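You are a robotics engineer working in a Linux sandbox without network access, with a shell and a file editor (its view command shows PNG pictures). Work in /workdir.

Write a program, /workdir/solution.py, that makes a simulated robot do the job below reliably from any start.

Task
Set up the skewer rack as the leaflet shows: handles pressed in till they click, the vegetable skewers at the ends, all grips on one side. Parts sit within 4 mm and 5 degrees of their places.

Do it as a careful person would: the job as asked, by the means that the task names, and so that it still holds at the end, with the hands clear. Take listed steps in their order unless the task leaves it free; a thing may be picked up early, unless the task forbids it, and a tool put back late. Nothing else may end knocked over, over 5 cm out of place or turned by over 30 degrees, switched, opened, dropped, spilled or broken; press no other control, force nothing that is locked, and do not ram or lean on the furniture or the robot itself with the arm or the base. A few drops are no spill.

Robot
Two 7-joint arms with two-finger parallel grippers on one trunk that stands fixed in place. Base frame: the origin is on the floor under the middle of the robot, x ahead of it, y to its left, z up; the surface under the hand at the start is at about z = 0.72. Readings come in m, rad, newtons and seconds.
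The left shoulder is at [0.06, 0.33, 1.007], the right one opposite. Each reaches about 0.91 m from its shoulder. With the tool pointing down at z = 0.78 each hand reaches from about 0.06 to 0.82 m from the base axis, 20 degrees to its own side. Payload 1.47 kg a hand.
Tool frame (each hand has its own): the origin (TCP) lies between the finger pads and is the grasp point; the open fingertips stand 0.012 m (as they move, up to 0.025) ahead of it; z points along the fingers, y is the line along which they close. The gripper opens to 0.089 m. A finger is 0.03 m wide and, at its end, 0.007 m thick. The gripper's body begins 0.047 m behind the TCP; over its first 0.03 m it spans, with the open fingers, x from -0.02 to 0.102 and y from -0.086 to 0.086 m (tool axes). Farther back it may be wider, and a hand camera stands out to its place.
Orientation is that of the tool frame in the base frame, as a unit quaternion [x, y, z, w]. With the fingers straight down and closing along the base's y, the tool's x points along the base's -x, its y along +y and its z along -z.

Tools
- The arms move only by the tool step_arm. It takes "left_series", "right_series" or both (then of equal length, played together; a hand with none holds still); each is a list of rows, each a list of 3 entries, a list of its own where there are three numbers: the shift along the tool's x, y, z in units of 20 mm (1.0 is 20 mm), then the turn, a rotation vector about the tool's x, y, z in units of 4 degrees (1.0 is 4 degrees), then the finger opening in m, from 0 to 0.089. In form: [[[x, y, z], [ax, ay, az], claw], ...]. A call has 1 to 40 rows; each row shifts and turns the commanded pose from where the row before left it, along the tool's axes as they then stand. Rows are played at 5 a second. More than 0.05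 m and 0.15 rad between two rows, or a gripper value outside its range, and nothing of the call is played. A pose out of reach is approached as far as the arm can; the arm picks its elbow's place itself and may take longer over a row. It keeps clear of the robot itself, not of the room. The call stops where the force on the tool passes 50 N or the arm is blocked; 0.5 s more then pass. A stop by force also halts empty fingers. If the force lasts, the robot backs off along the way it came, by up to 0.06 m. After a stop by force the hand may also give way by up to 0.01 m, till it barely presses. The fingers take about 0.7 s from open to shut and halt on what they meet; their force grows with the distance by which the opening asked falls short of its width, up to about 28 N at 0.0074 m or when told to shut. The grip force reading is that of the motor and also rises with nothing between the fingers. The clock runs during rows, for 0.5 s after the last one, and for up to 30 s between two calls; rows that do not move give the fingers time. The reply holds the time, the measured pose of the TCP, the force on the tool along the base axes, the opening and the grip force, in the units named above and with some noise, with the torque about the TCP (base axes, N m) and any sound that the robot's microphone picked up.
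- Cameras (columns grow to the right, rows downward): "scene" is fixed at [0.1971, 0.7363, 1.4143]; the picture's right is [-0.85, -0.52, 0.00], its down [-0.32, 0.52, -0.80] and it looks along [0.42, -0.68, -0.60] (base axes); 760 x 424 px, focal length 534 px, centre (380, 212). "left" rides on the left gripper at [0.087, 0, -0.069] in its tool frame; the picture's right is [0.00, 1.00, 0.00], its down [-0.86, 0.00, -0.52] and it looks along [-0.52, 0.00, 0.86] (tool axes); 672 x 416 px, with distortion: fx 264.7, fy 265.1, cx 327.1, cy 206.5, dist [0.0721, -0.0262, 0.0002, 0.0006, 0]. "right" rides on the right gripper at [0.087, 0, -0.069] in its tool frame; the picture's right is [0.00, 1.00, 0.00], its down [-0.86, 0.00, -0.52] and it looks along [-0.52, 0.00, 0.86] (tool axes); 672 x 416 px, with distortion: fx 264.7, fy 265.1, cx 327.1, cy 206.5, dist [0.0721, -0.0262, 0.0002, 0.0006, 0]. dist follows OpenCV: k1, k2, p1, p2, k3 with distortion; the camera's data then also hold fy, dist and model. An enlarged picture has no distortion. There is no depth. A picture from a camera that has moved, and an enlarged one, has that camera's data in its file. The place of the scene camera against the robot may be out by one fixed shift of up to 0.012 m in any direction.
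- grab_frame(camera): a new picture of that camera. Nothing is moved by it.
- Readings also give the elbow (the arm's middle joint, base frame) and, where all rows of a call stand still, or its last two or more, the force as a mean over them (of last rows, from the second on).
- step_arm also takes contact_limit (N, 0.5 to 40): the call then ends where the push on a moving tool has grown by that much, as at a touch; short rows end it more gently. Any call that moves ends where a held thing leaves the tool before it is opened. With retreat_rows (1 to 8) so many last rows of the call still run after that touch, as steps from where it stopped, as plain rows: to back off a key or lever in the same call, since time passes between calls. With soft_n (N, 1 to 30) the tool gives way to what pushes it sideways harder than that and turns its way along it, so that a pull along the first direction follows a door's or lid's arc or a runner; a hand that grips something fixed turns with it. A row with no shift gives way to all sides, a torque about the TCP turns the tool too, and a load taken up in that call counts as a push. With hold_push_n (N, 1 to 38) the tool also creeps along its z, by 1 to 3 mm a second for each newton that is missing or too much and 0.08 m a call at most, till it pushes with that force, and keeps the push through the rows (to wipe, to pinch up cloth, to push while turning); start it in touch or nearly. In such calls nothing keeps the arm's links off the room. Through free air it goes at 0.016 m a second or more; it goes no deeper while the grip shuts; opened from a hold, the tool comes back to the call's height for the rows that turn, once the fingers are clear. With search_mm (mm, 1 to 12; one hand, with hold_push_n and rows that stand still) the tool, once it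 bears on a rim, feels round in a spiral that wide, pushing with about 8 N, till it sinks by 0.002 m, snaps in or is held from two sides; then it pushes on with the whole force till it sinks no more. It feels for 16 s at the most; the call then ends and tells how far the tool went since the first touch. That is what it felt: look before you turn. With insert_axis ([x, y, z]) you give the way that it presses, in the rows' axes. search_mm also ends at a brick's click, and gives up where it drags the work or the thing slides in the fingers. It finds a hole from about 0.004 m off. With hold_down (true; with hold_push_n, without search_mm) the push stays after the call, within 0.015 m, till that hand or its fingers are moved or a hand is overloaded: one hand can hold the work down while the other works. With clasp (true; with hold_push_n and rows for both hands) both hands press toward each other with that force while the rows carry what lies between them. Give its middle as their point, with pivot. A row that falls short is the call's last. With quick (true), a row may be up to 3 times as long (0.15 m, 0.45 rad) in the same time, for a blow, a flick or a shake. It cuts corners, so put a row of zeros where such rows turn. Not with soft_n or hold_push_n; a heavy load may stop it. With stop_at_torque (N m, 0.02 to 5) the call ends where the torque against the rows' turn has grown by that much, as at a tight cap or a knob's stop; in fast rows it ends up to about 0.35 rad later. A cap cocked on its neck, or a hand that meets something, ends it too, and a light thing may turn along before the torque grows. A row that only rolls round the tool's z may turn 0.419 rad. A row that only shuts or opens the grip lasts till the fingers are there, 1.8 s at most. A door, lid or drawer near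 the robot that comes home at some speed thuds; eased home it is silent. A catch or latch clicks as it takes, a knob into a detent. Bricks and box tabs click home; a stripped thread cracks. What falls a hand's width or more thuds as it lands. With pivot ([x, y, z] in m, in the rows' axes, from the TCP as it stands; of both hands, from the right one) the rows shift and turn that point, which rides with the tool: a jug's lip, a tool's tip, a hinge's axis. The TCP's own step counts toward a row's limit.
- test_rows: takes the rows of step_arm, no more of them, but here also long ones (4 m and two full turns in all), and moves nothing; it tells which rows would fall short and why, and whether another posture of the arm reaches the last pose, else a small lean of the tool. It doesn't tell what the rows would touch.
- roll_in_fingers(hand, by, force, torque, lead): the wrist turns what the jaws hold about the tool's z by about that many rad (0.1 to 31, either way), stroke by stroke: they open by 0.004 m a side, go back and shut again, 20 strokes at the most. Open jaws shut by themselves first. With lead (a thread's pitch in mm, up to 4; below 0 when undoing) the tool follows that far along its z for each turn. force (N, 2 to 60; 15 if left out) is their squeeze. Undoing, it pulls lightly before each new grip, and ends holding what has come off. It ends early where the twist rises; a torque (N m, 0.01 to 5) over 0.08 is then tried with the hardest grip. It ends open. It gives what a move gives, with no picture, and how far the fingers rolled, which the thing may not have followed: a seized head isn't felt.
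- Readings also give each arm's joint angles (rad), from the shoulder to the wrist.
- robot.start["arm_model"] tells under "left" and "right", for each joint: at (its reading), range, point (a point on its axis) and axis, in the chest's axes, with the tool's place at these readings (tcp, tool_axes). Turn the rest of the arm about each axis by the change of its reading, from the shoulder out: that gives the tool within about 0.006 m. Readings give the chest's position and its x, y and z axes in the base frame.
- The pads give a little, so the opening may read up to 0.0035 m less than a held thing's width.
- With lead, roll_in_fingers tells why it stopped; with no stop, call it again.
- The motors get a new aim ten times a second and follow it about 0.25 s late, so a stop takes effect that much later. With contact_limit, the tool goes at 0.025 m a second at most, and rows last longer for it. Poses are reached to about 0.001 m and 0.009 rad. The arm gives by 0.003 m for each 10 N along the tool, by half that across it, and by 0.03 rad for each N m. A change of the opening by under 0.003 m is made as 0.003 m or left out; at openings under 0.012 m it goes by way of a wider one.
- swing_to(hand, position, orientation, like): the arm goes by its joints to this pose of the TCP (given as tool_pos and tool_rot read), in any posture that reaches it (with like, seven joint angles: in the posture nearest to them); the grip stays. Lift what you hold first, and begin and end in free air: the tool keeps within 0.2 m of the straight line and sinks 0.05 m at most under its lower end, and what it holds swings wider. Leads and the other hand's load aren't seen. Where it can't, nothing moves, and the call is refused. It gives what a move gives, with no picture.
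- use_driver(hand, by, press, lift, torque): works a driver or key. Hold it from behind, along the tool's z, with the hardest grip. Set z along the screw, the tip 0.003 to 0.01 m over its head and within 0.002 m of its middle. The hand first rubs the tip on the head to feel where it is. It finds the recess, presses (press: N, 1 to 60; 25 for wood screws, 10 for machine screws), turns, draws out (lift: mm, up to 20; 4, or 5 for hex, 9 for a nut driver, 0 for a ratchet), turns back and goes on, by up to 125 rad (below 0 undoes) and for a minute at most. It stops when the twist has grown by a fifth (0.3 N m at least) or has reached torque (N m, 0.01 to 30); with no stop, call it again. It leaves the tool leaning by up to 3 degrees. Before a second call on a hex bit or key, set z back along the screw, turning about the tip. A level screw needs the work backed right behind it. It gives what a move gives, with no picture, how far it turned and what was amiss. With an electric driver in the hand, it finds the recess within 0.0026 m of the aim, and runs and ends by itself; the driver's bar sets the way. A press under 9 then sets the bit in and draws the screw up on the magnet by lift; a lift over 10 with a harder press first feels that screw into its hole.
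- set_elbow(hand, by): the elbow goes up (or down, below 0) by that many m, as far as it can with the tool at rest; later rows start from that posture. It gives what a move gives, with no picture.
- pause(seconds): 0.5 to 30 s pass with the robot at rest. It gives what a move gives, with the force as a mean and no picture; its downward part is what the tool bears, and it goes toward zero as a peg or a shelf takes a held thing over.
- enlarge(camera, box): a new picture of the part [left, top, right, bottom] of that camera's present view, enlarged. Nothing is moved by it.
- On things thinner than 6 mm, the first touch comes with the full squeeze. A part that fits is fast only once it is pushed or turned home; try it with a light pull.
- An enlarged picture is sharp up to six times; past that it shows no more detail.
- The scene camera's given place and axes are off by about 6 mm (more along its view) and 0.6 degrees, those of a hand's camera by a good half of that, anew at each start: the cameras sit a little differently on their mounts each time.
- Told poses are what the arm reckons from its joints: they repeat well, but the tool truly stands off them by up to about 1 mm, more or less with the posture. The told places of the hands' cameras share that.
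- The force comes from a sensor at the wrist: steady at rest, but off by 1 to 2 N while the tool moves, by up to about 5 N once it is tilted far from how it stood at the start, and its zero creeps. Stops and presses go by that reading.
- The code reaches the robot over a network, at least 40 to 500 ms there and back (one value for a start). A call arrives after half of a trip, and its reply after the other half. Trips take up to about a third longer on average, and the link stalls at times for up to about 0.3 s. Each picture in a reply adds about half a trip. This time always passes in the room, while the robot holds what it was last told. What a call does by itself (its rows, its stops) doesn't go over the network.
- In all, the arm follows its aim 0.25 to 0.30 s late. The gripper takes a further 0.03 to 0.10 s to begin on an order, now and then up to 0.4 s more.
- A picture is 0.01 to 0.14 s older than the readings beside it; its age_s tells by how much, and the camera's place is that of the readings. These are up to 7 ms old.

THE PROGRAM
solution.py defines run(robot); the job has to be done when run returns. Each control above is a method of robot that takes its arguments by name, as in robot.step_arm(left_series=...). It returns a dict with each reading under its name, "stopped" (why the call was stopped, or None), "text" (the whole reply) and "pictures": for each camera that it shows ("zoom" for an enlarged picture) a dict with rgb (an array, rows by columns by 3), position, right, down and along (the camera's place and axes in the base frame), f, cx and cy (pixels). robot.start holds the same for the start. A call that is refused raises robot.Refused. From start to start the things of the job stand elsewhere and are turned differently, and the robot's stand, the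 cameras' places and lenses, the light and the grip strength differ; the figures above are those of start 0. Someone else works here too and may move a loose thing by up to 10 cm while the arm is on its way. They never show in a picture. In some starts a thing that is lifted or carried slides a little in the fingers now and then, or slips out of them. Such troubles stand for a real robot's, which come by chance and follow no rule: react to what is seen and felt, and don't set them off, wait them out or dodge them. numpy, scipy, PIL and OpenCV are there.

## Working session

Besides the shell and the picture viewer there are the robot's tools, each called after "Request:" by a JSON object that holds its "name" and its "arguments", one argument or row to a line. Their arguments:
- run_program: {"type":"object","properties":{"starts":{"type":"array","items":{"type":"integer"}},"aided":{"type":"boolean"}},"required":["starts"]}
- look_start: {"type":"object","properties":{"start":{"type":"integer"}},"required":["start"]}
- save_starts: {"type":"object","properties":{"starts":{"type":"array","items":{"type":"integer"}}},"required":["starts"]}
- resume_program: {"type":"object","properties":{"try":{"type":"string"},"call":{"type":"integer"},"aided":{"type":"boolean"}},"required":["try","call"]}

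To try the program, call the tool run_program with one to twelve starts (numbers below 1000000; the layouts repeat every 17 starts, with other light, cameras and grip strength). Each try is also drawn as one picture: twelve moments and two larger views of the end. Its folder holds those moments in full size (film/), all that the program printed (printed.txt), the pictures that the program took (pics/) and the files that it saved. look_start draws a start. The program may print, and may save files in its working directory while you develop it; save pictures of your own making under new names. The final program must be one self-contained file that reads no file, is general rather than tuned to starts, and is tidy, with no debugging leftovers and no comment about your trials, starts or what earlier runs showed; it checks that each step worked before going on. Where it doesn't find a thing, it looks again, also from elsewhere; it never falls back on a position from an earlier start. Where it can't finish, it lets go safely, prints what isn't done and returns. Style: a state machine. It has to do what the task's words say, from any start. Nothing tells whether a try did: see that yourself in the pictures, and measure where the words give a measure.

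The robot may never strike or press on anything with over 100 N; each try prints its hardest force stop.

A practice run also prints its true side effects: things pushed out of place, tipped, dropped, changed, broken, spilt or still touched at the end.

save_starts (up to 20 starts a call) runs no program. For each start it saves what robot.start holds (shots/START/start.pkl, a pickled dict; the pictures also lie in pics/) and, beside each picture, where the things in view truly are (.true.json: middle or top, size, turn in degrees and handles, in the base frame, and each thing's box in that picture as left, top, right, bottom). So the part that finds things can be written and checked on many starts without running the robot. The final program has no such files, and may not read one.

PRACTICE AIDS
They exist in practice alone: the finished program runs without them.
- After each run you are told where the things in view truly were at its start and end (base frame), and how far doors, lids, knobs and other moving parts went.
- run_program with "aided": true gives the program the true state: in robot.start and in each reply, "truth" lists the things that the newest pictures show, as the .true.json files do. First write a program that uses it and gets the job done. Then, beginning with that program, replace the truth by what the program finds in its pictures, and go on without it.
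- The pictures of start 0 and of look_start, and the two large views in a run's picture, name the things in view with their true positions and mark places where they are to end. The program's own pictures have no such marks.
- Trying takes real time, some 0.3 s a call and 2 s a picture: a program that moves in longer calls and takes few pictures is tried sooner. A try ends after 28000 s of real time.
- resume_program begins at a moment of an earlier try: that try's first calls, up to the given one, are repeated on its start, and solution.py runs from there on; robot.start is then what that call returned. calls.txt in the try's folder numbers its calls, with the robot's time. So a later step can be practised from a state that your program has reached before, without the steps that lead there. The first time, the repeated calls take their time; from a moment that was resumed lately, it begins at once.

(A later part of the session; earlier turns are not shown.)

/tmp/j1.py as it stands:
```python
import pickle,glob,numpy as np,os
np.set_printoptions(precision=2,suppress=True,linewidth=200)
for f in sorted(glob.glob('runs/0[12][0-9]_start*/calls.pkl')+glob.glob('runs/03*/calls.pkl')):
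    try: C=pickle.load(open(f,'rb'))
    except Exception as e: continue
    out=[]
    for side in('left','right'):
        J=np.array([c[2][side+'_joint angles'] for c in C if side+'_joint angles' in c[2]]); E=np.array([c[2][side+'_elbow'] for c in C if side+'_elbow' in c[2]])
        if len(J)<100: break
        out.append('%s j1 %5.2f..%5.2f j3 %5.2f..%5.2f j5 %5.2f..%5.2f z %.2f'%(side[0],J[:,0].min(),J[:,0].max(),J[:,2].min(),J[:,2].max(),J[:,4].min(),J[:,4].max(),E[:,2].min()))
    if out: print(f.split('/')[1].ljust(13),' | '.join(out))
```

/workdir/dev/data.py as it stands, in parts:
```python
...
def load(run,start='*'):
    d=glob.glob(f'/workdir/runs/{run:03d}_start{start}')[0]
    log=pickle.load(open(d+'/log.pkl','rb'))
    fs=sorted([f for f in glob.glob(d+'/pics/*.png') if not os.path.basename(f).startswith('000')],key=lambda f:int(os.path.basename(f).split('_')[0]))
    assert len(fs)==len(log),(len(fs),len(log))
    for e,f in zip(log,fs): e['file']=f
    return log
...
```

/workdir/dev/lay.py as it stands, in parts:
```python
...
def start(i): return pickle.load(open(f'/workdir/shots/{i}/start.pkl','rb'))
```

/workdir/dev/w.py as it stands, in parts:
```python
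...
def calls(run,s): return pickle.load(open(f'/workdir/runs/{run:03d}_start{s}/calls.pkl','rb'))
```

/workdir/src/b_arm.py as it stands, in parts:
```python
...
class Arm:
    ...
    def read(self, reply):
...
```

```bash
cd /workdir && cp dev/final_034.py solution.py; for d in runs/036_*; do echo == $d; grep -n "SWING\|REFUSED\|STOPPED\|CRASH\|^[a-z_]*: \|set up\|Not in" $d/out.txt | cut -c1-200; done; python /tmp/j1.py | tail -6; python /tmp/j2.py | tail -7 | cut -c1-250
```

```text
== runs/036_start217
10:      SWING right t 58.4 [1.68, -0.66, -1.39, 1.98, -0.67, 1.36, -0.96] -> [0.1, -0.03, -0.11, 2.02, -0.0, 1.15, -1.47] None
30:      SWING left t 136.6 [2.49, 0.03, -2.5, 2.01, 0.01, 1.15, -1.48] -> [2.91, 0.02, -2.92, 2.02, 0.01, 1.15, -1.48] None
42:      SWING left t 186.6 [1.81, -1.0, -1.29, 1.93, -0.94, 1.59, -0.77] -> [0.07, -0.02, -0.08, 2.01, -0.0, 1.16, -1.47] None
170:The skewer rack is set up.
== runs/036_start52
26:      STOPPED stopped in row 9 (left hand): the force on the tool passed its limit at 50 N (the readings are from after the stop); the commanded pose is now the measured one t 103.0 call 58 [[0.471
41:      SWING left t 153.7 [2.0, -1.41, -1.08, 1.9, -1.25, 1.97, -0.61] -> [0.06, -0.03, -0.06, 2.02, -0.0, 1.15, -1.46] None
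171:The skewer rack is set up.
== runs/036_start60
92:      SWING right t 342.8 [1.66, -0.61, -1.4, 1.99, -0.62, 1.32, -0.99] -> [0.09, -0.03, -0.1, 2.02, -0.0, 1.15, -1.46] None
179:The skewer rack is set up.
== runs/036_start71
10:      SWING right t 53.2 [1.81, -1.02, -1.28, 1.94, -0.96, 1.61, -0.76] -> [0.06, -0.02, -0.07, 2.02, -0.0, 1.15, -1.47] None
174:The skewer rack is set up.
== runs/036_start74
180:The skewer rack is set up.
== runs/036_start79
176:The skewer rack is set up.
036_start217  l j1 -0.16.. 2.97 j3 -2.92.. 0.50 j5 -0.94.. 0.48 z 1.05 | r j1 -0.02.. 3.06 j3 -1.89.. 0.29 j5 -0.89.. 0.68 z 1.13
036_start52   l j1 -0.09.. 3.06 j3 -2.17.. 0.48 j5 -1.33.. 0.63 z 1.06 | r j1 -1.11.. 0.24 j3  0.12.. 0.80 j5 -0.48.. 0.69 z 1.19
036_start60   l j1  0.04.. 0.91 j3 -0.70.. 0.24 j5 -0.14.. 0.69 z 1.06 | r j1 -0.20.. 3.06 j3 -2.44.. 0.30 j5 -0.93.. 1.06 z 1.12
036_start71   l j1 -0.52.. 1.28 j3 -1.01.. 0.86 j5 -0.50.. 0.98 z 1.12 | r j1 -0.22.. 3.06 j3 -2.00.. 0.49 j5 -1.15.. 0.93 z 1.12
036_start74   l j1  0.38.. 2.37 j3 -1.97..-0.11 j5 -0.50.. 0.78 z 1.11 | r j1 -2.37.. 1.66 j3 -1.56.. 2.43 j5 -0.45.. 1.30 z 1.12
036_start79   l j1 -0.13.. 2.45 j3 -2.22.. 0.28 j5 -0.38.. 1.17 z 1.08 | r j1  0.37.. 1.15 j3 -0.94..-0.13 j5 -0.09.. 1.03 z 1.11
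036_start217 low 0 | l150:18mm/0 j1=0.38 z=0.80 ; l188:8mm/0 j1=0.36 z=0.80 2
036_start52 low 6 | l84:34mm/0 j1=3.06 z=0.86 ; l135:12mm/0 j1=0.38 z=0.80 ; l170:12mm/0 j1=0.55 z=0.80 3
036_start60 low 0 | l34:5mm/0 j1=0.66 z=0.76 ; l36:5mm/0 j1=0.66 z=0.79 ; l128:6mm/0 j1=0.64 z=0.82 ; l161:21mm/0 j1=0.77 z=0.81 ; l195:12mm/0 j1=0.67 z=0.80 5
036_start71 low 0 | l148:14mm/0 j1=0.27 z=0.80 ; l182:12mm/0 j1=0.39 z=0.80 2
036_start74 low 0 | l34:7mm/1 j1=0.85 z=0.76 ; l36:6mm/0 j1=0.87 z=0.79 ; l163:15mm/0 j1=0.60 z=0.80 ; l165:6mm/0 j1=0.61 z=0.82 ; l200:15mm/0 j1=1.30 z=0.80 5
036_start79 low 0 | l38:5mm/0 j1=1.21 z=0.79 ; l168:21mm/1 j1=0.58 z=0.80 ; l204:14mm/0 j1=1.44 z=0.80 3
73
```

```bash
cd /workdir && sed -n 1,48p runs/036_start52/out.txt | cut -c1-260; python - <<'E'
import pickle,numpy as np
np.set_printoptions(precision=3,suppress=True,linewidth=220)
C=pickle.load(open('/workdir/runs/036_start52/calls.pkl','rb'))
for i,(n,k,r) in enumerate(C[:92]):
    if n=='step_arm' and i>24:
        s='left' if 'left_series' in k else 'right'
        print(i+1,s[0],len(k[s+'_series']),k.get('contact_limit'),np.array(r[s+'_tool_pos']),np.array(r[s+'_joint angles']).round(2),r[s+'_wrist_force'],r[s+'_width'],(r['stopped'] or '')[:40])
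print(C[57][1]); print(C[57][2]['text'])
E
```

```text
  calibrate t=0 call 0 
    fingers left [0.73] [ 2.4 -1.1 -3.2] tint [ 95.7 100.7 103.6]
    fingers right [0.67] [ 0.5 -3.2  0.4] tint [101.9 100.   98.1]
survey t=24 call 13 
    #6 search base [0.84, 0.61, 0.84, 0.84] ['no truth']
    #7 track base [0.83] no truth
    #8 track base [0.87] no truth
    #9 track base [0.88] no truth
    #10 track base [0.86] no truth
    #11 track base [0.87] no truth
    #12 track base [0.84] no truth
    surveyed no truth slips [1.1, 0.5, 1.2, 1.3, 0.5, 0.7] sup 0.86
make_room t=60 call 29 
    #13 search holder [0.31, 0.53, 0.24, 0.54] ['no truth']
    #14 search pan [0.82, 0.66, 0.8, 0.78] ['no truth']
approach t=66 call 33 pan
    #15 track pan [0.81, 0.81, 0.53, 0.47] no truth
    #16 track pan [0.8, 0.8, 0.46, 0.53] no truth
     left hold pitch/roll [25. -0.] no truth
  grasp t=73 call 37 
     width 0.0035
    #17 track base [0.72] no truth
    #18 measure 0.72 moved [ 0.6 -0.4  1.4  5.3  0.1  0.2] no truth | base no truth
    #20 measure 0.72 moved [ 0.  -0.2 -0.2 -0.1 -0.  -0. ] no truth | base no truth
  insert t=95 call 53 
      STOPPED stopped in row 9 (left hand): the force on the tool passed its limit at 50 N (the readings are from after the stop); the commanded pose is now the measured one t 103.0 call 58 [[0.4716, 0.0333, 0.7711]]
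     height 8.4 push [-0.   0.  -0.1] -> let_go
    #22 measure 0.85 moved [0.1 2.2 1.6 0.9 0.1 0.3] no truth | base no truth
approach t=109 call 64 rail
    #24 track holder [0.51, 0.29, 0.17, 0.18] no truth
    #25 track holder [0.56, 0.56, 0.33, 0.14] no truth
     left hold pitch/roll [0. 0.] no truth
  grasp t=116 call 68 
     width 0.0029
    #26 track base [0.69] no truth
    #27 measure 0.67 moved [ 1.3  0.2 -1.3 -0.3 -0.  -0.2] no truth | base no truth
  insert t=135 call 80 
     height -1.0 push [-0.2  0.3  0.5] -> let_go
    #29 measure 0.71 moved [-0.1  0.2 -0.9 -3.8  0.   0.1] no truth | base no truth
approach t=144 call 87 rail
      SWING left t 153.7 [2.0, -1.41, -1.08, 1.9, -1.25, 1.97, -0.61] -> [0.06, -0.03, -0.06, 2.02, -0.0, 1.15, -1.46] None
    #31 track holder [0.63] no truth
    #32 track holder [0.73] no truth
     left hold pitch/roll [0. 0.] no truth
  grasp t=162 call 94 
     width 0.0029
    #33 track base [0.65] no truth
    #34 measure 0.76 moved [ 0.3  0.  -0.1 -0.1 -0.3 -0.1] no truth | base no truth
26 r 20 None [ 0.453 -0.056  0.912] [ 0.02 -0.14  0.61  2.52  0.22  0.31 -0.18] [0.0, 0.3, 0.3] 0.0888 
28 r 20 None [ 0.507 -0.031  0.923] [ 0.06  0.32  0.59  1.83 -0.2   1.06  2.12] [0.1, 0.3, 0.0] 0.0888 
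30 l 7 None [0.681 0.26  1.04 ] [ 0.19  0.58 -0.12  1.04  0.06  1.53 -1.49] [0.0, 0.0, 0.0] 0.0888 
32 l 2 None [0.68  0.259 1.04 ] [ 0.18  0.58 -0.12  1.04  0.07  1.53 -1.49] [0.1, -0.2, 0.1] 0.0888 
34 l 18 None [0.843 0.315 0.866] [ 0.25  0.98 -0.39  1.07  0.37  0.71 -0.03] [-0.1, -0.4, -0.3] 0.0237 
36 l 3 None [0.844 0.316 0.797] [ 0.24  1.08 -0.36  1.08  0.38  0.59 -0.02] [0.0, -0.5, -0.3] 0.0237 
38 l 2 None [0.844 0.315 0.788] [ 0.23  1.1  -0.35  1.07  0.38  0.59 -0.03] [-0.1, -0.5, 0.0] 0.0237 
39 l 8 4 [0.843 0.315 0.755] [ 0.22  1.16 -0.33  1.05  0.39  0.54 -0.03] [0.1, -0.4, -0.1] 0.0237 
40 l 1 None [0.844 0.315 0.757] [ 0.22  1.16 -0.32  1.05  0.39  0.54 -0.04] [1.4, -0.8, 2.4] 0.0035 
41 l 5 None [0.844 0.315 0.785] [ 0.23  1.11 -0.34  1.06  0.37  0.59 -0.02] [0.0, -0.1, -2.2] 0.0029 
43 r 7 None [ 0.545 -0.131  0.937] [-0.36  0.3   0.62  1.87  0.35  1.1   1.3 ] [0.3, 0.2, -0.1] 0.0888 
44 l 22 None [0.471 0.034 0.867] [ 1.87  0.4  -1.16  2.24 -0.08  0.57  1.26] [-0.3, -0.5, -1.9] 0.0029 
46 l 16 3 [0.473 0.031 0.792] [ 1.66  0.56 -0.92  2.25  0.06  0.4   1.23] [-0.2, -0.3, -1.8] 0.0029 
47 l 1 None [0.473 0.031 0.792] [ 1.66  0.56 -0.92  2.25  0.06  0.4   1.23] [-0.2, -0.4, -1.9] 0.0029 
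50 l 2 None [0.472 0.033 0.791] [ 1.66  0.53 -0.92  2.33  0.07  0.26  1.24] [0.0, -0.5, -2.1] 0.0029 
51 l 1 None [0.472 0.033 0.791] [ 1.66  0.53 -0.92  2.33  0.07  0.26  1.24] [0.0, -0.5, -2.1] 0.0029 
54 l 2 None [0.471 0.032 0.784] [ 1.64  0.55 -0.9   2.33  0.08  0.24  1.24] [-0.2, -0.3, -1.9] 0.0029 
55 l 2 None [0.472 0.033 0.784] [ 1.64  0.55 -0.9   2.33  0.08  0.24  1.24] [0.0, -0.4, -2.0] 0.0029 
56 l 2 None [0.471 0.033 0.784] [ 1.64  0.54 -0.89  2.33  0.09  0.24  1.25] [0.1, -0.4, -2.0] 0.0029 
57 l 2 None [0.471 0.033 0.784] [ 1.65  0.55 -0.9   2.33  0.08  0.24  1.24] [0.0, -0.5, -1.9] 0.0029 
58 l 9 2.5 [0.472 0.033 0.771] [ 1.6   0.57 -0.85  2.33  0.1   0.21  1.24] [-0.1, -0.4, -1.9] 0.0032 stopped in row 9 (left hand): the force 
59 l 3 None [0.471 0.034 0.772] [ 1.6   0.56 -0.85  2.33  0.1   0.22  1.24] [0.0, -0.5, -2.0] 0.0032 
60 l 1 None [0.471 0.034 0.773] [ 1.6   0.56 -0.85  2.33  0.1   0.22  1.24] [0.0, -0.4, -0.1] 0.016 
61 l 6 None [0.459 0.03  0.8  ] [ 1.74  0.5  -0.98  2.35  0.05  0.28  1.27] [0.0, -0.6, -0.2] 0.016 
62 l 5 None [0.471 0.034 0.883] [ 1.99  0.33 -1.29  2.3  -0.1   0.5   1.29] [-0.2, -0.5, -0.1] 0.016 
65 l 14 None [0.5   0.264 0.892] [ 1.91 -0.08 -1.75  2.25 -0.1   0.88  1.86] [0.0, 0.0, -0.1] 0.024 
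67 l 3 None [0.501 0.266 0.822] [ 2.2  -0.37 -2.04  2.27 -0.46  0.79  2.11] [0.1, -0.3, -0.1] 0.024 
69 l 2 None [0.499 0.266 0.814] [ 2.21 -0.36 -2.06  2.3  -0.49  0.73  2.14] [0.1, -0.1, -0.2] 0.024 
70 l 8 4 [0.5   0.265 0.782] [ 2.3  -0.44 -2.17  2.31 -0.61  0.66  2.22] [-0.1, -0.2, 0.0] 0.024 
71 l 1 None [0.5   0.266 0.782] [ 2.3  -0.44 -2.17  2.31 -0.61  0.66  2.22] [-0.2, -0.1, 0.0] 0.0029 
72 l 5 None [0.5   0.266 0.812] [ 2.2  -0.37 -2.05  2.31 -0.51  0.72  2.15] [0.1, -0.1, -2.7] 0.0029 
74 r 7 None [ 0.552 -0.243  0.968] [-0.47  0.22  0.46  1.84  0.43  1.27  1.7 ] [0.2, 0.1, -0.1] 0.0888 
75 l 18 None [ 0.533 -0.079  0.884] [ 3.06 -1.25 -1.62  1.36 -1.24  1.6   1.72] [-0.2, 0.1, -2.8] 0.0029 
77 l 17 3 [ 0.533 -0.082  0.809] [ 3.05 -1.33 -1.71  1.43 -1.31  1.47  1.74] [-0.1, 0.0, -2.6] 0.0029 
78 l 1 None [ 0.533 -0.082  0.81 ] [ 3.05 -1.33 -1.71  1.43 -1.31  1.47  1.74] [0.0, -0.1, -2.7] 0.0029 
81 l 2 None [ 0.534 -0.081  0.803] [ 3.05 -1.34 -1.72  1.43 -1.32  1.46  1.74] [0.0, -0.2, -2.7] 0.0029 
82 l 12 2.5 [ 0.534 -0.081  0.784] [ 3.06 -1.36 -1.74  1.42 -1.34  1.44  1.74] [-0.2, 0.1, -2.2] 0.0029 stopped in row 12 (left hand): the force
83 l 1 None [ 0.534 -0.081  0.784] [ 3.06 -1.36 -1.74  1.42 -1.34  1.44  1.74] [0.0, 0.0, -0.1] 0.02 
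84 l 6 None [ 0.534 -0.081  0.814] [ 3.06 -1.32 -1.71  1.41 -1.3   1.48  1.74] [0.1, 0.0, -0.2] 0.02 
85 l 5 None [ 0.536 -0.08   0.86 ] [ 3.06 -1.3  -1.62  1.37 -1.29  1.57  1.73] [-0.1, -0.1, -0.1] 0.02 
88 l 16 None [0.526 0.333 0.987] [ 2.   -1.42 -1.08  1.9  -1.25  1.97 -0.61] [0.2, 0.0, 0.2] 0.02 
89 l 1 None [0.526 0.332 0.987] [ 2.   -1.41 -1.08  1.9  -1.25  1.97 -0.61] [-0.2, -0.1, 0.1] 0.02 
91 l 25 None [0.555 0.269 0.89 ] [ 0.21  0.18 -0.09  2.04  0.03  0.92  1.73] [0.0, -0.1, 0.1] 0.024 
{'left_series': [[[-0.015155706147007564, -0.0037428328043945247, 0.034519777318831046], [0.0002048588969864032, -0.003057935930275116, -0.0016405444231893144], 0], [[-0.037869769062848224, -0.00936018611257805, 0.08630766382137778], [0.0005135573019304987, -0.007644745017714966, -0.004101367840247113], 0], [[-0.03782101964077689, -0.009367927603068371, 0.08632819778608414], [0.0005155716370272188, -0.007644609095970495, -0.004101377628011373], 0], [[-0.03777225786636418, -0.009375642281927998, 0.08634870696609398], [0.0005175859330450889, -0.007644472644058783, -0.0041013874043115866], 0], [[-0.037723483764090515, -0.009383330140889934, 0.08636919135551757], [0.0005196001898483501, -0.007644335661989366, -0.004101397169115398], 0], [[-0.03767469735845852, -0.00939099117169967, 0.08638965094848738], [0.0005216144073019282, -0.007644198149773141, -0.004101406922452694], 0], [[-0.03762589867395971, -0.009398625366127678, 0.08641008573911924], [0.0005236285852686162, -0.007644060107421067, -0.004101416664296414], 0], [[-0.03757708773511337, -0.009406232715955531, 0.08643049572158723], [0.0005256427236134309, -0.007643921534945797, -0.004101426394669415], 0], [[-0.022516958739865478, -0.005648287927793871, 0.05187052853401486], [0.0003163524025990539, -0.004586286167210534, -0.002460860537154716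], 0]], 'contact_limit': 2.5}
t: 103.0
left_tool_pos: [0.4716, 0.0333, 0.7711]
left_tool_rot: [0.951, 0.218, 0.219, -0.003]
left_wrist_force: [-0.1, -0.4, -1.9]
left_ft_torque: [0.12, 0.06, 0.02]
left_width: 0.0032
left_finger_force: 25.2
left_joint angles: [1.599, 0.567, -0.848, 2.325, 0.101, 0.213, 1.236]
left_elbow: [0.0941, 0.1421, 1.235]
right_tool_pos: [0.5449, -0.1305, 0.9372]
right_tool_rot: [0.794, -0.557, -0.198, -0.14]
right_wrist_force: [0.2, 0.0, 0.2]
right_ft_torque: [-0.02, 0.03, -0.02]
right_width: 0.0888
right_finger_force: 0.0
right_joint angles: [-0.36, 0.302, 0.621, 1.869, 0.354, 1.103, 1.297]
right_elbow: [0.1899, -0.3459, 1.274]
left joints allow a turn about the tool's z of: [5.061, -2.618]
chest position: [0.0001, -0.0001, 1.0068]
chest axes: [[1.0, 0.0, 0.0], [0.0, 1.0, 0.0], [0.0, 0.0, 1.0]]
stops so far: 1, the hardest at 50 N
stopped in row 9 (left hand): the force on the tool passed its limit at 50 N (the readings are from after the stop); the commanded pose is now the measured one
```

```bash
cd /workdir && grep -H "STOPPED" runs/0[123]*/out.txt | grep "passed its limit" | sed 's/(the readings.*measured one//; s/the force on the tool passed its limit//' | cut -c1-170 | tail -50; python - <<'E'
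import pickle,glob,numpy as np,re
np.set_printoptions(precision=3,suppress=True,linewidth=220)
for f in sorted(glob.glob('/workdir/runs/02[0-9]_start*/calls.pkl')+glob.glob('/workdir/runs/03*/calls.pkl')):
    C=pickle.load(open(f,'rb'))
    for i,(n,k,r) in enumerate(C[:75]):
        if k.get('contact_limit')==2.5:
            s='left' if 'left_series' in k else 'right'
            print(f.split('/')[-2],len(k[s+'_series']),r[s+'_tool_pos'][2],r[s+'_wrist_force'],(r['stopped'] or '')[:17],re.findall(r'([\d.]+) N',r['stopped'] or ''),end=' || ')
            break
E
```

```text
runs/018_start52/out.txt:      STOPPED stopped in row 2 (right hand):  at 60 N  t 540.0 call 265 [[0.5558, -0.0711, 0.8114]]
runs/019_start61/out.txt:      STOPPED stopped in row 23 (left hand):  at 66 N  t 757.9 call 270 [[0.6269, 0.2968, 0.9144]]
runs/020_start69/out.txt:      STOPPED stopped in row 1 (left hand):  at 50 N  t 103.0 call 58 [[0.4705, 0.0322, 0.7721]]
runs/029_start76/out.txt:      STOPPED stopped in row 3 (right hand):  at 90 N  t 377.9 call 215 [[0.5609, -0.1053, 0.7957]]
runs/029_start76/out.txt:      STOPPED stopped in row 8 (right hand):  at 50 N  t 934.9 call 425 [[0.5348, -0.2714, 0.7552]]
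runs/029_start78/out.txt:      STOPPED stopped in row 3 (right hand):  at 72 N  t 350.8 call 191 [[0.5467, -0.116, 0.7863]]
runs/030_start80/out.txt:      STOPPED stopped in row 4 (right hand):  at 56 N  t 945.9 call 380 [[0.5474, -0.1363, 0.8139]]
runs/036_start52/out.txt:      STOPPED stopped in row 9 (left hand):  at 50 N  t 103.0 call 58 [[0.4716, 0.0333, 0.7711]]
020_start66 8 0.7698 [0.1, 0.3, -2.0]  [] || 020_start67 9 0.7674 [-0.3, 0.0, -1.9]  [] || 020_start68 9 0.7672 [-0.1, -0.3, -1.7]  [] || 020_start69 9 0.7712 [-0.1, -0.2, -1.1] stopped in row 9  [] || 020_start70 9 0.7691 [-0.2, 0.2, -1.8]  [] || 020_start71 9 0.7683 [0.4, 0.0, -1.8]  [] || 020_start72 9 0.7721 [-0.3, -0.2, -1.4]  [] || 020_start73 9 0.7699 [-0.2, 0.0, -1.4]  [] || 020_start74 9 0.7681 [0.5, 0.3, -1.5]  [] || 020_start76 9 0.7709 [0.0, -0.1, -1.6]  [] || 020_start77 9 0.7709 [0.1, 0.1, -1.5] stopped in row 9  [] || 024_start69 9 0.7738 [0.0, -0.3, -1.4]  [] || 024_start71 9 0.7674 [0.3, 0.1, -1.9]  [] || 024_start74 9 0.7672 [0.3, 0.2, -0.4]  [] || 024_start75 9 0.77 [0.0, 0.1, -0.9]  [] || 024_start76 9 0.7677 [-0.1, 0.0, -1.5]  [] || 024_start78 9 0.7674 [-0.3, -0.2, -2.2]  [] || 024_start79 9 0.769 [-0.3, 0.2, -2.1]  [] || 024_start80 9 0.767 [0.2, 0.2, -1.6]  [] || 024_start81 9 0.7714 [0.9, -0.6, 0.0] stopped in row 9  [] || 024_start82 9 0.7727 [-0.1, 0.2, -2.2]  [] || 024_start83 9 0.7672 [0.1, 0.6, -1.6]  [] || 025_start52 9 0.7713 [-0.1, -0.1, 0.0] stopped in row 9  [] || 025_start54 9 0.7678 [-0.2, -0.3, -1.7]  [] || 025_start55 9 0.7695 [-0.2, 0.2, -2.1] stopped in row 9  [] || 025_start57 9 0.769 [0.1, 0.0, -2.0]  [] || 025_start59 9 0.7679 [-0.2, 0.3, -1.4]  [] || 025_start61 9 0.768 [-0.2, 0.1, -2.4]  [] || 026_start52 9 0.7735 [-0.1, -0.6, -2.0]  [] || 026_start54 8 0.7679 [0.0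, -0.3, -1.6]  [] || 026_start55 9 0.772 [-0.1, 0.3, -2.1]  [] || 026_start57 9 0.7683 [0.2, -0.2, -2.3]  [] || 026_start58 9 0.77 [0.4, -0.5, -1.7]  [] || 026_start59 9 0.7685 [-0.3, -0.1, -1.5]  [] || 026_start60 9 0.7712 [0.2, -0.5, -1.7] stopped in row 9  [] || 026_start61 9 0.7677 [-0.3, 0.2, -2.2]  [] || 028_start67 9 0.768 [-0.3, 0.0, -1.8]  [] || 028_start71 9 0.7674 [0.0, -0.1, -1.3]  [] || 028_start74 9 0.7677 [0.2, 0.3, -1.1]  [] || 028_start79 9 0.7695 [-0.4, 0.0, -1.8]  [] || 029_start67 9 0.7682 [-0.3, 0.0, -1.5]  [] || 029_start71 9 0.7714 [0.0, 0.1, -1.6]  [] || 029_start74 9 0.768 [0.0, 0.2, -1.4]  [] || 029_start76 9 0.767 [0.2, -0.3, -0.2]  [] || 029_start78 9 0.7694 [-0.2, -0.1, -2.0]  [] || 029_start80 8 0.7683 [0.3, 0.0, -1.8]  [] || 030_start67 9 0.7677 [-0.1, 0.0, -2.0]  [] || 030_start69 9 0.7744 [-0.1, -0.3, -1.4]  [] || 030_start71 9 0.7672 [-0.2, 0.4, -0.9]  [] || 030_start74 9 0.7684 [0.6, -0.1, -0.9]  [] || 030_start75 9 0.7702 [0.2, 0.0, -1.8]  [] || 030_start76 9 0.7673 [0.4, 0.0, -0.7]  [] || 030_start78 9 0.7682 [-0.2, 0.0, -2.2]  [] || 030_start80 9 0.7673 [0.3, 0.0, -1.5]  [] || 031_start67 9 0.7685 [-0.2, 0.0, -1.8]  [] || 031_start80 9 0.7686 [0.1, 0.0, -1.5]  [] || 031_start83 9 0.7677 [0.0, 0.6, -1.4]  [] || 032_start80 11 0.8133 [0.1, 0.0, -0.7] stopped in row 6  [] || 033_start67 9 0.7681 [-0.3, -0.2, -1.9]  [] || 033_start69 9 0.7711 [-0.1, -0.2, -1.4] stopped in row 9  [] || 033_start71 9 0.7677 [0.0, -0.1, -1.8]  [] || 033_start75 9 0.7699 [0.0, 0.1, -0.6]  [] || 033_start76 9 0.7699 [-0.1, 0.0, -1.5]  [] || 033_start78 9 0.7687 [-0.1, -0.1, -1.9]  [] || 033_start82 9 0.7724 [-0.1, 0.1, -2.2]  [] || 036_start217 9 0.7715 [-1.0, 0.1, -0.3] stopped in row 9  [] || 036_start52 9 0.7711 [-0.1, -0.4, -1.9] stopped in row 9  ['50']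 || 036_start60 9 0.7749 [0.1, -0.2, -1.4]  [] || 036_start71 9 0.7682 [0.2, 0.3, -2.1]  [] || 036_start79 9 0.7689 [-0.9, 0.0, -1.8]  [] || 
```

```bash
cd /workdir && cat > /tmp/j3.py <<'E'
import pickle,glob,numpy as np,re
np.set_printoptions(precision=2,suppress=True,linewidth=200)
rows=[]
for f in sorted(glob.glob('runs/01[89]_start*/calls.pkl')+glob.glob('runs/02[0-9]_start*/calls.pkl')+glob.glob('runs/03*/calls.pkl')):
    try: C=pickle.load(open(f,'rb')); L=open(f.replace('calls.pkl','out.txt')).read()
    except Exception: continue
    marks=[(m.group(1),int(m.group(2))) for m in re.finditer(r'^ *(approach|seek|survey|grasp|finish) t=\d+ call (\d+)',L,re.M)]
    for k,(name,c) in enumerate(marks[:-2]):
        if name=='approach' and marks[k+1][0]=='grasp':
            g=marks[k+1][1]; end=marks[k+2][1]
            if g>=len(C) or C[g][0]!='step_arm': continue
            s='left' if 'left_series' in C[g][1] else 'right'; J=lambda i:[x[2][s+'_joint angles'] for x in C[:i] if s+'_joint angles' in x[2]][-1]
            low=max([abs(x[2][s+'_joint angles'][0]) for x in C[g:end] if s+'_joint angles' in x[2]]+[0])
            rows.append((*J(c)[:3],*J(g)[:3],low))
R=np.array(rows); bad=R[:,6]>3.03; print(len(R),bad.sum()); print(R[bad])
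for t in (1.3,1.5,1.7,1.9,2.1):
    for l in (-0.3,-0.6):
        a=(abs(R[:,0])>t)|(R[:,1]<l); b=(abs(R[:,3])>t)|(R[:,4]<l)
        print(t,l,'before: flagged %d caught %d | over the part: flagged %d caught %d'%(a.sum(),(a&bad).sum(),b.sum(),(b&bad).sum()))
E
python /tmp/j3.py
```

```text
799 12
[[ 1.98  0.36 -1.28  2.19 -0.34 -2.04  3.06]
 [ 3.02 -0.91 -1.97  2.04 -0.63 -1.92  3.05]
 [ 2.45 -1.06 -1.38  2.16 -1.23 -1.74  3.06]
 [ 2.97 -1.22 -1.73  2.03 -1.16 -1.68  3.06]
 [ 1.07  0.7  -0.99  1.21 -0.42 -1.26  3.06]
 [ 2.    0.36 -1.3   2.18 -0.34 -2.03  3.06]
 [ 2.15  0.4  -1.4   2.21 -0.35 -2.05  3.06]
 [ 1.4   0.31 -0.98  1.35 -0.56 -1.29  3.03]
 [ 2.43 -0.95 -1.49  2.21 -1.03 -1.91  3.06]
 [ 3.01 -1.11 -1.91  2.09 -0.88 -1.88  3.06]
 [ 2.97 -1.24 -1.71  2.02 -1.19 -1.66  3.06]
 [ 1.99  0.33 -1.29  2.2  -0.37 -2.04  3.06]]
1.3 -0.3 before: flagged 200 caught 11 | over the part: flagged 195 caught 12
1.3 -0.6 before: flagged 200 caught 11 | over the part: flagged 185 caught 11
1.5 -0.3 before: flagged 163 caught 10 | over the part: flagged 171 caught 12
1.5 -0.6 before: flagged 163 caught 10 | over the part: flagged 156 caught 10
1.7 -0.3 before: flagged 155 caught 10 | over the part: flagged 169 caught 12
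1.7 -0.6 before: flagged 153 caught 10 | over the part: flagged 154 caught 10
1.9 -0.3 before: flagged 155 caught 10 | over the part: flagged 166 caught 12
1.9 -0.6 before: flagged 151 caught 10 | over the part: flagged 151 caught 10
2.1 -0.3 before: flagged 152 caught 7 | over the part: flagged 163 caught 12
2.1 -0.6 before: flagged 148 caught 7 | over the part: flagged 145 caught 10
```

```bash
cd /workdir && cat >> /tmp/j3.py <<'E'
for t in (0.8,0.9,0.95,1.0,1.1,1.2,1.3):
    a=abs(R[:,2])>t; print('j3',t,a.sum(),(a&bad).sum(),'missed wound',((abs(R[:,0])>1.9)&~a).sum())
E
python /tmp/j3.py | tail -7; grep -n "REFUSED\|SWING" runs/036*/out.txt | wc -l; grep -n "hand_over\|reach\|seek\|DROP\|relay" runs/033_start75/out.txt | cut -c1-200 | head -50
```

```text
j3 0.8 337 12 missed wound 0
j3 0.9 276 12 missed wound 0
j3 0.95 255 12 missed wound 0
j3 1.0 236 10 missed wound 1
j3 1.1 210 10 missed wound 2
j3 1.2 185 10 missed wound 10
j3 1.3 155 7 missed wound 19
6
59:    DROP handle from [0.579, 0.237, 0.727] tool [0.634, 0.164, 0.9] [([0.558, 0.356, 0.765], 10.0, 0), ([0.703, 0.134, 0.743], 54.0, 120)]
66:seek t=236 call 142 handle
69:  reach t=293 call 154 
70:     left relay True hold [30. 18. 47.] [ 0. -1.  0.] tilt 30
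80:seek t=359 call 169 handle
83:  reach t=415 call 181 
84:     left relay True hold [30. 18. 47.] [ 0. -1.  0.] tilt 28
87:  hand_over t=466 call 188 
88:hand_over: the fingers met something above the handle
96:  hand_over t=514 call 211 
97:hand_over: the fingers met something above the handle
105:  hand_over t=568 call 234 
106:hand_over: the fingers met something above the handle
114:  hand_over t=622 call 257 
115:hand_over: the fingers met something above the handle
123:  hand_over t=676 call 280 
124:hand_over: the fingers met something above the handle
132:  hand_over t=730 call 303 
133:hand_over: the fingers met something above the handle
141:  hand_over t=783 call 326 
142:hand_over: the fingers met something above the handle
```

```bash
cd /workdir && ls shots | head -3; cat > /tmp/sw.py <<'E'
import pickle,glob,numpy as np,re,sys
from scipy.spatial.transform import Rotation as R
np.set_printoptions(precision=3,suppress=True,linewidth=200)
S=pickle.load(open(sorted(glob.glob('shots/*/start.pkl'))[0],'rb'))
def fk(side,q):
    m=S['arm_model'][side]; T=np.eye(4)
    for p,a,d in zip(m['point'],m['axis'],np.array(q)-m['at']):
        D=np.eye(4); D[:3,:3]=R.from_rotvec(np.array(a)*d).as_matrix(); D[:3,3]=p-D[:3,:3]@p; T=T@D
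    E=np.eye(4); E[:3,:3]=np.array(m['tool_axes']).T; E[:3,3]=m['tcp']; T=T@E; T[2,3]+=1.007; return T
H=np.array([[0, 0.03, 0.025], [0, -0.03, 0.025], [0.11, 0, -0.05], [0.11, 0, -0.11], [0, 0.08, -0.06],[0, -0.08, -0.06]])
for f in sorted(glob.glob(sys.argv[1])):
    for m in re.finditer(r'SWING (\w+) t \S+ (\[.*?\]) -> (\[.*?\])',open(f).read()):
        a,b=np.array(eval(m.group(2))),np.array(eval(m.group(3))); P=[fk(m.group(1),a+(b-a)*u) for u in np.linspace(0,1,21)]
        X=np.array([p[:3,3] for p in P]); O=np.vstack([H@p[:3,:3].T+p[:3,3] for p in P])
        print(f.split('/')[1],m.group(1),'j1 %.2f j2 %.2f -> j1 %.2f'%(a[0],a[1],b[0]),'excursion %.3f'%np.linalg.norm(X-X[0],axis=1).max(),'hand box',O.min(0),O.max(0))
E
python /tmp/sw.py 'runs/036*/out.txt'; sed -n 80,96p runs/033_start75/out.txt | cut -c1-220; python - <<'E'
import pickle,numpy as np
np.set_printoptions(precision=3,suppress=True,linewidth=220)
C=pickle.load(open('/workdir/runs/033_start75/calls.pkl','rb'))
for i,(n,k,r) in list(enumerate(C))[186:204]:
    if n=='step_arm':
        s='left' if 'left_series' in k else 'right'
        print(i+1,s[0],len(k[s+'_series']),k.get('contact_limit'),np.array(r[s+'_tool_pos']),np.array(r[s+'_joint angles']).round(2),r['left_wrist_force'],r['right_wrist_force'],r[s+'_width'],(r['stopped'] or '')[:160])
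    else: print(i+1,n,k.get('camera'))
E
```

```text
0
1
10
036_start217 right j1 1.68 j2 -0.66 -> j1 0.10 excursion 0.099 hand box [ 0.42  -0.359  0.959] [ 0.604 -0.218  1.186]
036_start217 left j1 2.49 j2 0.03 -> j1 2.91 excursion 0.007 hand box [0.445 0.223 0.956] [0.607 0.341 1.097]
036_start217 left j1 1.81 j2 -1.00 -> j1 0.07 excursion 0.157 hand box [0.394 0.207 0.96 ] [0.608 0.374 1.239]
036_start52 left j1 2.00 j2 -1.41 -> j1 0.06 excursion 0.222 hand box [0.344 0.185 0.961] [0.605 0.395 1.287]
036_start60 right j1 1.66 j2 -0.61 -> j1 0.09 excursion 0.092 hand box [ 0.424 -0.356  0.958] [ 0.604 -0.219  1.179]
036_start71 right j1 1.81 j2 -1.02 -> j1 0.06 excursion 0.159 hand box [ 0.39  -0.376  0.956] [ 0.605 -0.207  1.237]
seek t=359 call 169 handle
    #57 likeliest 0.54 err [ 0.1  0.2 -1.2] yaw 0.1 tilt 117.8/118 cpu 107
    #60 likeliest 0.54 err [ 0.2 -0.2 -1.1] yaw 0.3 tilt 117.6/118 cpu 138
  reach t=415 call 181 
     left relay True hold [30. 18. 47.] [ 0. -1.  0.] tilt 28
  grasp t=456 call 183 
     width 0.0059
  hand_over t=466 call 188 
hand_over: the fingers met something above the handle
recover t=486 call 200 
survey t=490 call 201 
    #67 search base [0.66, 0.59, 0.69, 0.67] ['err [0.2 2.1 0.4] yaw 0.1 tilt 0.4/0']
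    #68 track base [0.68] err [-0.8 -1.8  0.5] yaw -0.2 tilt 0.1/0
    #69 track base [0.6, 0.6, 0.6, 0.6] err [-0.5 -2.   0.8] yaw -0.2 tilt 0.0/0
    #70 track base [0.65] err [-1.  -2.1  0.6] yaw -0.0 tilt 0.4/0
    surveyed err [-0.5 -1.6  0. ] yaw -0.1 tilt 0.0/0 slips [0.6, 0.6, 0.7] sup 0.79
  hand_over t=514 call 211 
187 l 5 None [0.689 0.165 0.784] [ 0.31  1.12 -0.43  0.91  0.79  1.5  -2.34] [0.4, -0.6, -0.2] [0.1, -0.4, -0.2] 0.0059 
188 l 15 None [0.525 0.333 0.984] [ 0.98 -0.04 -0.98  2.02 -0.03  1.15 -1.44] [0.4, -0.9, -0.4] [0.1, -0.3, -0.2] 0.0059 
189 r 2 None [ 0.526 -0.333  0.985] [-1.69  0.15  1.74  2.01 -0.16  1.16 -1.34] [0.4, -0.9, -0.3] [0.1, -0.3, -0.3] 0.0887 
190 l 27 None [ 0.482 -0.03   0.955] [ 1.15  0.35 -0.82  1.89  1.12  1.29  1.08] [0.6, -0.1, -0.5] [0.1, -0.3, -0.3] 0.0059 
191 r 20 None [ 0.407 -0.092  1.056] [-2.16  0.62  2.75  2.51 -0.12  0.69  1.07] [0.5, -0.6, -0.3] [0.2, -0.2, -0.3] 0.0381 
192 enlarge left
193 enlarge right
194 r 3 None [ 0.431 -0.066  1.012] [-2.07  0.43  2.67  2.47 -0.08  0.58  1.02] [0.7, -0.4, -0.4] [0.2, -0.3, -0.1] 0.0381 
195 enlarge left
196 enlarge right
197 r 2 None [ 0.44  -0.061  0.995] [-2.03  0.36  2.62  2.46 -0.05  0.55  0.98] [0.8, -0.2, -0.6] [0.4, -0.2, -0.2] 0.0381 
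198 r 8 4 [ 0.443 -0.051  0.975] [-1.98  0.31  2.58  2.47 -0.02  0.47  0.96] [1.8, -0.2, -0.9] [-1.0, -0.6, 0.1] 0.0375 stopped in row 8 (right hand): the force on the tool changed by as much as was asked (hand on the other arm); the commanded pose now lies on the row's line, as 
199 r 1 None [ 0.443 -0.052  0.975] [-1.98  0.31  2.58  2.48 -0.02  0.47  0.96] [1.6, -0.6, -0.6] [-1.0, 0.1, 0.1] 0.0381 
200 r 3 None [ 0.426 -0.074  1.028] [-2.04  0.48  2.64  2.45 -0.13  0.66  1.04] [0.5, -0.4, -0.4] [0.3, -0.1, -0.2] 0.0381 
201 r 19 None [ 0.525 -0.333  0.984] [-1.54  0.4   1.7   2.   -0.43  1.23 -1.14] [0.7, -0.3, -0.4] [0.3, -0.1, -0.2] 0.0381 
202 l 27 None [0.524 0.333 0.986] [ 0.9  -0.04 -0.89  2.02 -0.04  1.16 -1.44] [0.4, -0.8, -0.2] [0.2, -0.2, -0.1] 0.0059 
203 r 13 None [0.538 0.1   1.04 ] [ 0.16  0.76  1.06  1.08 -0.69  1.53 -1.15] [0.3, -0.8, -0.5] [0.0, -0.1, -0.5] 0.0883 
204 enlarge right
```

```bash
cd /workdir && grep -n "def filling" -A14 src/*.py; grep -n "def hand_model" -B2 -A28 src/*.py; grep -n "def contains" -A10 src/*.py; grep -n "HANDLE_GRIP_HEIGHT\b" src/*.py | head; grep -n "^HOLE" src/*.py; grep -n "def handle_model" -A22 src/c_dims.py; grep -n "seek\|reach\|relay\|DROP\|likeliest\|^[a-z_]*: " runs/033_start78/out.txt | cut -c1-200 | head -24
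```

```text
src/c_dims.py:100:    def filling(self, margin=0.0):
src/c_dims.py-101-        """Points on the edges and all through the boxes, grown by the margin."""
src/c_dims.py-102-        return np.vstack([self.edges[:, :3]] + [
src/c_dims.py-103-            list(itertools.product(*(np.linspace(low, high, int((high - low) / 0.01) + 2) for low, high in box.T)))
src/c_dims.py-104-            for box in self.boxes + np.array([[-margin], [margin]])])
src/c_dims.py-105-
src/c_dims.py-106-
src/c_dims.py-107-def rectangle(x, y, half_length, half_width):
src/c_dims.py-108-    return np.array([(1, -1), (1, 1), (-1, 1), (-1, -1)]) * (half_length, half_width) + (x, y)
src/c_dims.py-109-
src/c_dims.py-110-
src/c_dims.py-111-def base_model():
src/c_dims.py-112-    model, (body, width, top) = Model(), BASE
src/c_dims.py-113-    half = np.array([(body, -width), (body, -EAR[1]), (EAR[0], -EAR[1]), EAR, (body, EAR[1]), (body, width)])
src/c_dims.py-114-    model.prism(np.vstack([half, -half]), 0, top, WARMER, radius=0.0015, spacing=0.007)
src/c_dims.py-223-
src/c_dims.py-224-
src/c_dims.py:225:def hand_model(width, with_camera):
src/c_dims.py-226-    """Only the boxes of a gripper, for what it hides."""
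src/c_dims.py-227-    model, tip = Model(), FINGERTIP + 0.001 - 1.55 * width ** 2
src/c_dims.py-228-    for side in (-1, 1):
src/c_dims.py-229-        model.box((-0.017, side * (width / 2 - 0.001), tip - 0.042), (0.017, side * (width / 2 + 0.010), tip))
src/c_dims.py-230-        model.box((-0.019, side * width / 2, -0.06), (0.019, side * (width / 2 + 0.019), tip - 0.028))
src/c_dims.py-231-        model.box((-0.020, -side * 0.002, -0.10), (0.020, side * (width / 2 + 0.042), -0.042))
src/c_dims.py-232-    if with_camera:
src/c_dims.py-233-        model.box((-0.040, -0.052, -0.32), (0.040, 0.052, -0.06))
src/c_dims.py-234-        model.box((0.070, -0.021, -0.108), (0.120, 0.021, -0.057))
src/c_dims.py-235-        model.box((0.030, -0.009, -0.18), (0.110, 0.009, -0.09))
src/c_dims.py-236-    return model
src/c_dims.py-237-
src/c_dims.py-238-
src/c_dims.py-239-def fingertips_model():
src/c_dims.py-240-    """The tips of the wide open fingers, as their own hand's camera sees them."""
src/c_dims.py-241-    model, inner, outer = Model(), WIDE_OPEN / 2, WIDE_OPEN / 2 + 0.0079
src/c_dims.py-242-    for side in (-1, 1):
src/c_dims.py-243-        for start, end, outward in (((0.015, inner + 0.002, 0.0105), (0.015, outer - 0.001, 0.0105), X + Z),
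src/c_dims.py-244-                                    ((0.015, outer, 0.0085), (0.015, outer, -0.0055), X + Y),
src/c_dims.py-245-                                    ((0.011, inner, 0.0102), (-0.011, inner, 0.0102), Z - Y),
src/c_dims.py-246-                                    ((-0.014, inner, 0.007), (-0.014, inner, -0.017), -X - Y)):
src/c_dims.py-247-            start, end, outward = np.array([start, end, outward]) * (1, side, 1)
src/c_dims.py-248-            model.edge(start, end, CONTRAST, outward, spacing=length(end - start) / 7)
src/c_dims.py-249-    return model
src/c_dims.py-250-
src/c_dims.py-251-
src/c_dims.py-252-MODELS = {"base": base_model(), "holder": holder_model(), "pan": pan_model(), "rail": rail_model(),
src/c_dims.py-253-          "handle": handle_model(), "lamb": skewer_model(RED, 0.030, 0.0075),
src/d1_view.py:24:    def contains(self, points, margin):
src/d1_view.py-25-        """Which of the points lie in one of its boxes, grown by the margin."""
src/d1_view.py-26-        local, boxes = apply(inverse(self.pose), points)[:, None], self.model.boxes
src/d1_view.py-27-        return ((local > boxes[:, 0] - margin) & (local < boxes[:, 1] + margin)).all(axis=2).any(axis=1)
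src/d1_view.py-28-
src/d1_view.py-29-    def departure(self):
src/d1_view.py-30-        return between(self.guess @ self.pivot, self.pose @ self.pivot)
src/d1_view.py-31-
src/d1_view.py-32-    def moved(self, vector):
src/d1_view.py-33-        return self.pose @ self.pivot @ step(vector) @ inverse(self.pivot)
src/d1_view.py-34-
src/c_dims.py:13:HANDLE_GRIP_HEIGHT = 0.068        # above the tips of the pins
src/c_dims.py:186:    model, top, bend = Model(), HANDLE_GRIP_HEIGHT, 0.008
src/e_plan.py:30:            hold = bar_hold(0, HANDLE_GRIP_HEIGHT, 0.019, flip, pitch * DEG, roll * DEG)
src/c_dims.py:9:HOLE = (0.128, 0.030)
185:def handle_model():
186-    model, top, bend = Model(), HANDLE_GRIP_HEIGHT, 0.008
187-    model.rod((-0.019, 0, top), (0.019, 0, top), 0.008, DARKER, spacing=0.004)
188-    model.box((-0.021, -0.0065, top - 0.0065), (0.021, 0.0065, top + 0.0065))
189-    model.paint(np.linspace(-0.017, 0.017, 6), [0], [top], BLACK)
190-    for side in (-1, 1):
191-        foot = side * HOLE[1] * X
192-        model.ring(np.array([side * 0.018, 0, top]), side * X, 0.005, DARKER, 1, radius=0.003, scatter=0.0005)
193-        model.rod(foot + 0.002 * Z, foot + 0.012 * Z, 0.003, CONTRAST, spacing=0.004)
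194-        model.rod(foot + 0.017 * Z, foot + (top - bend) * Z, 0.003, CONTRAST, spacing=0.004)
195-        model.ring(foot + 0.013 * Z, Z, 0.006, CONTRAST, -1)
196-        model.ring(foot + 0.0155 * Z, Z, 0.006, CONTRAST, 1)
197-        model.box(foot + (-0.0028, -0.0028, 0), foot + (0.0028, 0.0028, top - bend))
198-        model.box(foot + (-0.0052, -0.0052, 0.0125), foot + (0.0052, 0.0052, 0.016))
199-        arc = [foot + (side * bend * (np.cos(turn) - 1), 0, top + bend * (np.sin(turn) - 1))
200-               for turn in np.linspace(0, np.pi / 3, 3)]
201-        for start, end in itertools.pairwise(arc):
202-            model.rod(start, end, 0.003, CONTRAST, scatter=0.0006)
203-    return model
204-
205-
206-def skewer_model(colour, pitch, slice_width):
207-    model = Model(period=2 * np.pi)
57:carry: INJECTED u 0.40
59:    DROP handle from [0.543, 0.208, 0.727] tool [0.581, 0.148, 0.901] [([0.531, 0.327, 0.765], 6.0, 0), ([0.639, 0.138, 0.758], 132.0, 128)]
66:seek t=241 call 139 handle
67:    #47 likeliest 0.65 err [-0.1  0.2 -0.5] yaw 26.1 tilt 128.7/128 cpu 44
68:    #50 likeliest 0.65 err [ 0.1  0.2 -0.5] yaw 26.2 tilt 128.5/128 cpu 79
69:  reach t=299 call 151 
70:reach: no arm can take the handle to its seat
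78:seek t=352 call 159 handle
79:    #57 likeliest 0.61 err [ 0.3  0.3 -0.6] yaw 26.0 tilt 128.7/128 cpu 107
80:    #60 likeliest 0.62 err [ 0.3  0.2 -0.5] yaw 26.1 tilt 128.6/128 cpu 141
81:  reach t=411 call 171 
82:reach: no arm can take the handle to its seat
90:seek t=463 call 179 handle
91:    #67 likeliest 0.61 err [ 0.  -0.1 -0.4] yaw 26.4 tilt 128.2/128 cpu 166
92:    #70 likeliest 0.62 err [ 0.1  0.1 -0.3] yaw 26.2 tilt 128.4/128 cpu 199
93:  reach t=520 call 191 
94:reach: no arm can take the handle to its seat
102:seek t=573 call 199 handle
103:    #77 likeliest 0.61 err [-0.   0.3 -0.6] yaw 26.3 tilt 127.8/128 cpu 226
104:    #80 likeliest 0.62 err [ 0.1  0.4 -0.2] yaw 26.0 tilt 128.7/128 cpu 263
105:  reach t=630 call 211 
106:reach: no arm can take the handle to its seat
114:seek t=684 call 219 handle
115:    #87 likeliest 0.61 err [-0.3 -0.3 -0.3] yaw 26.0 tilt 127.6/128 cpu 292
```

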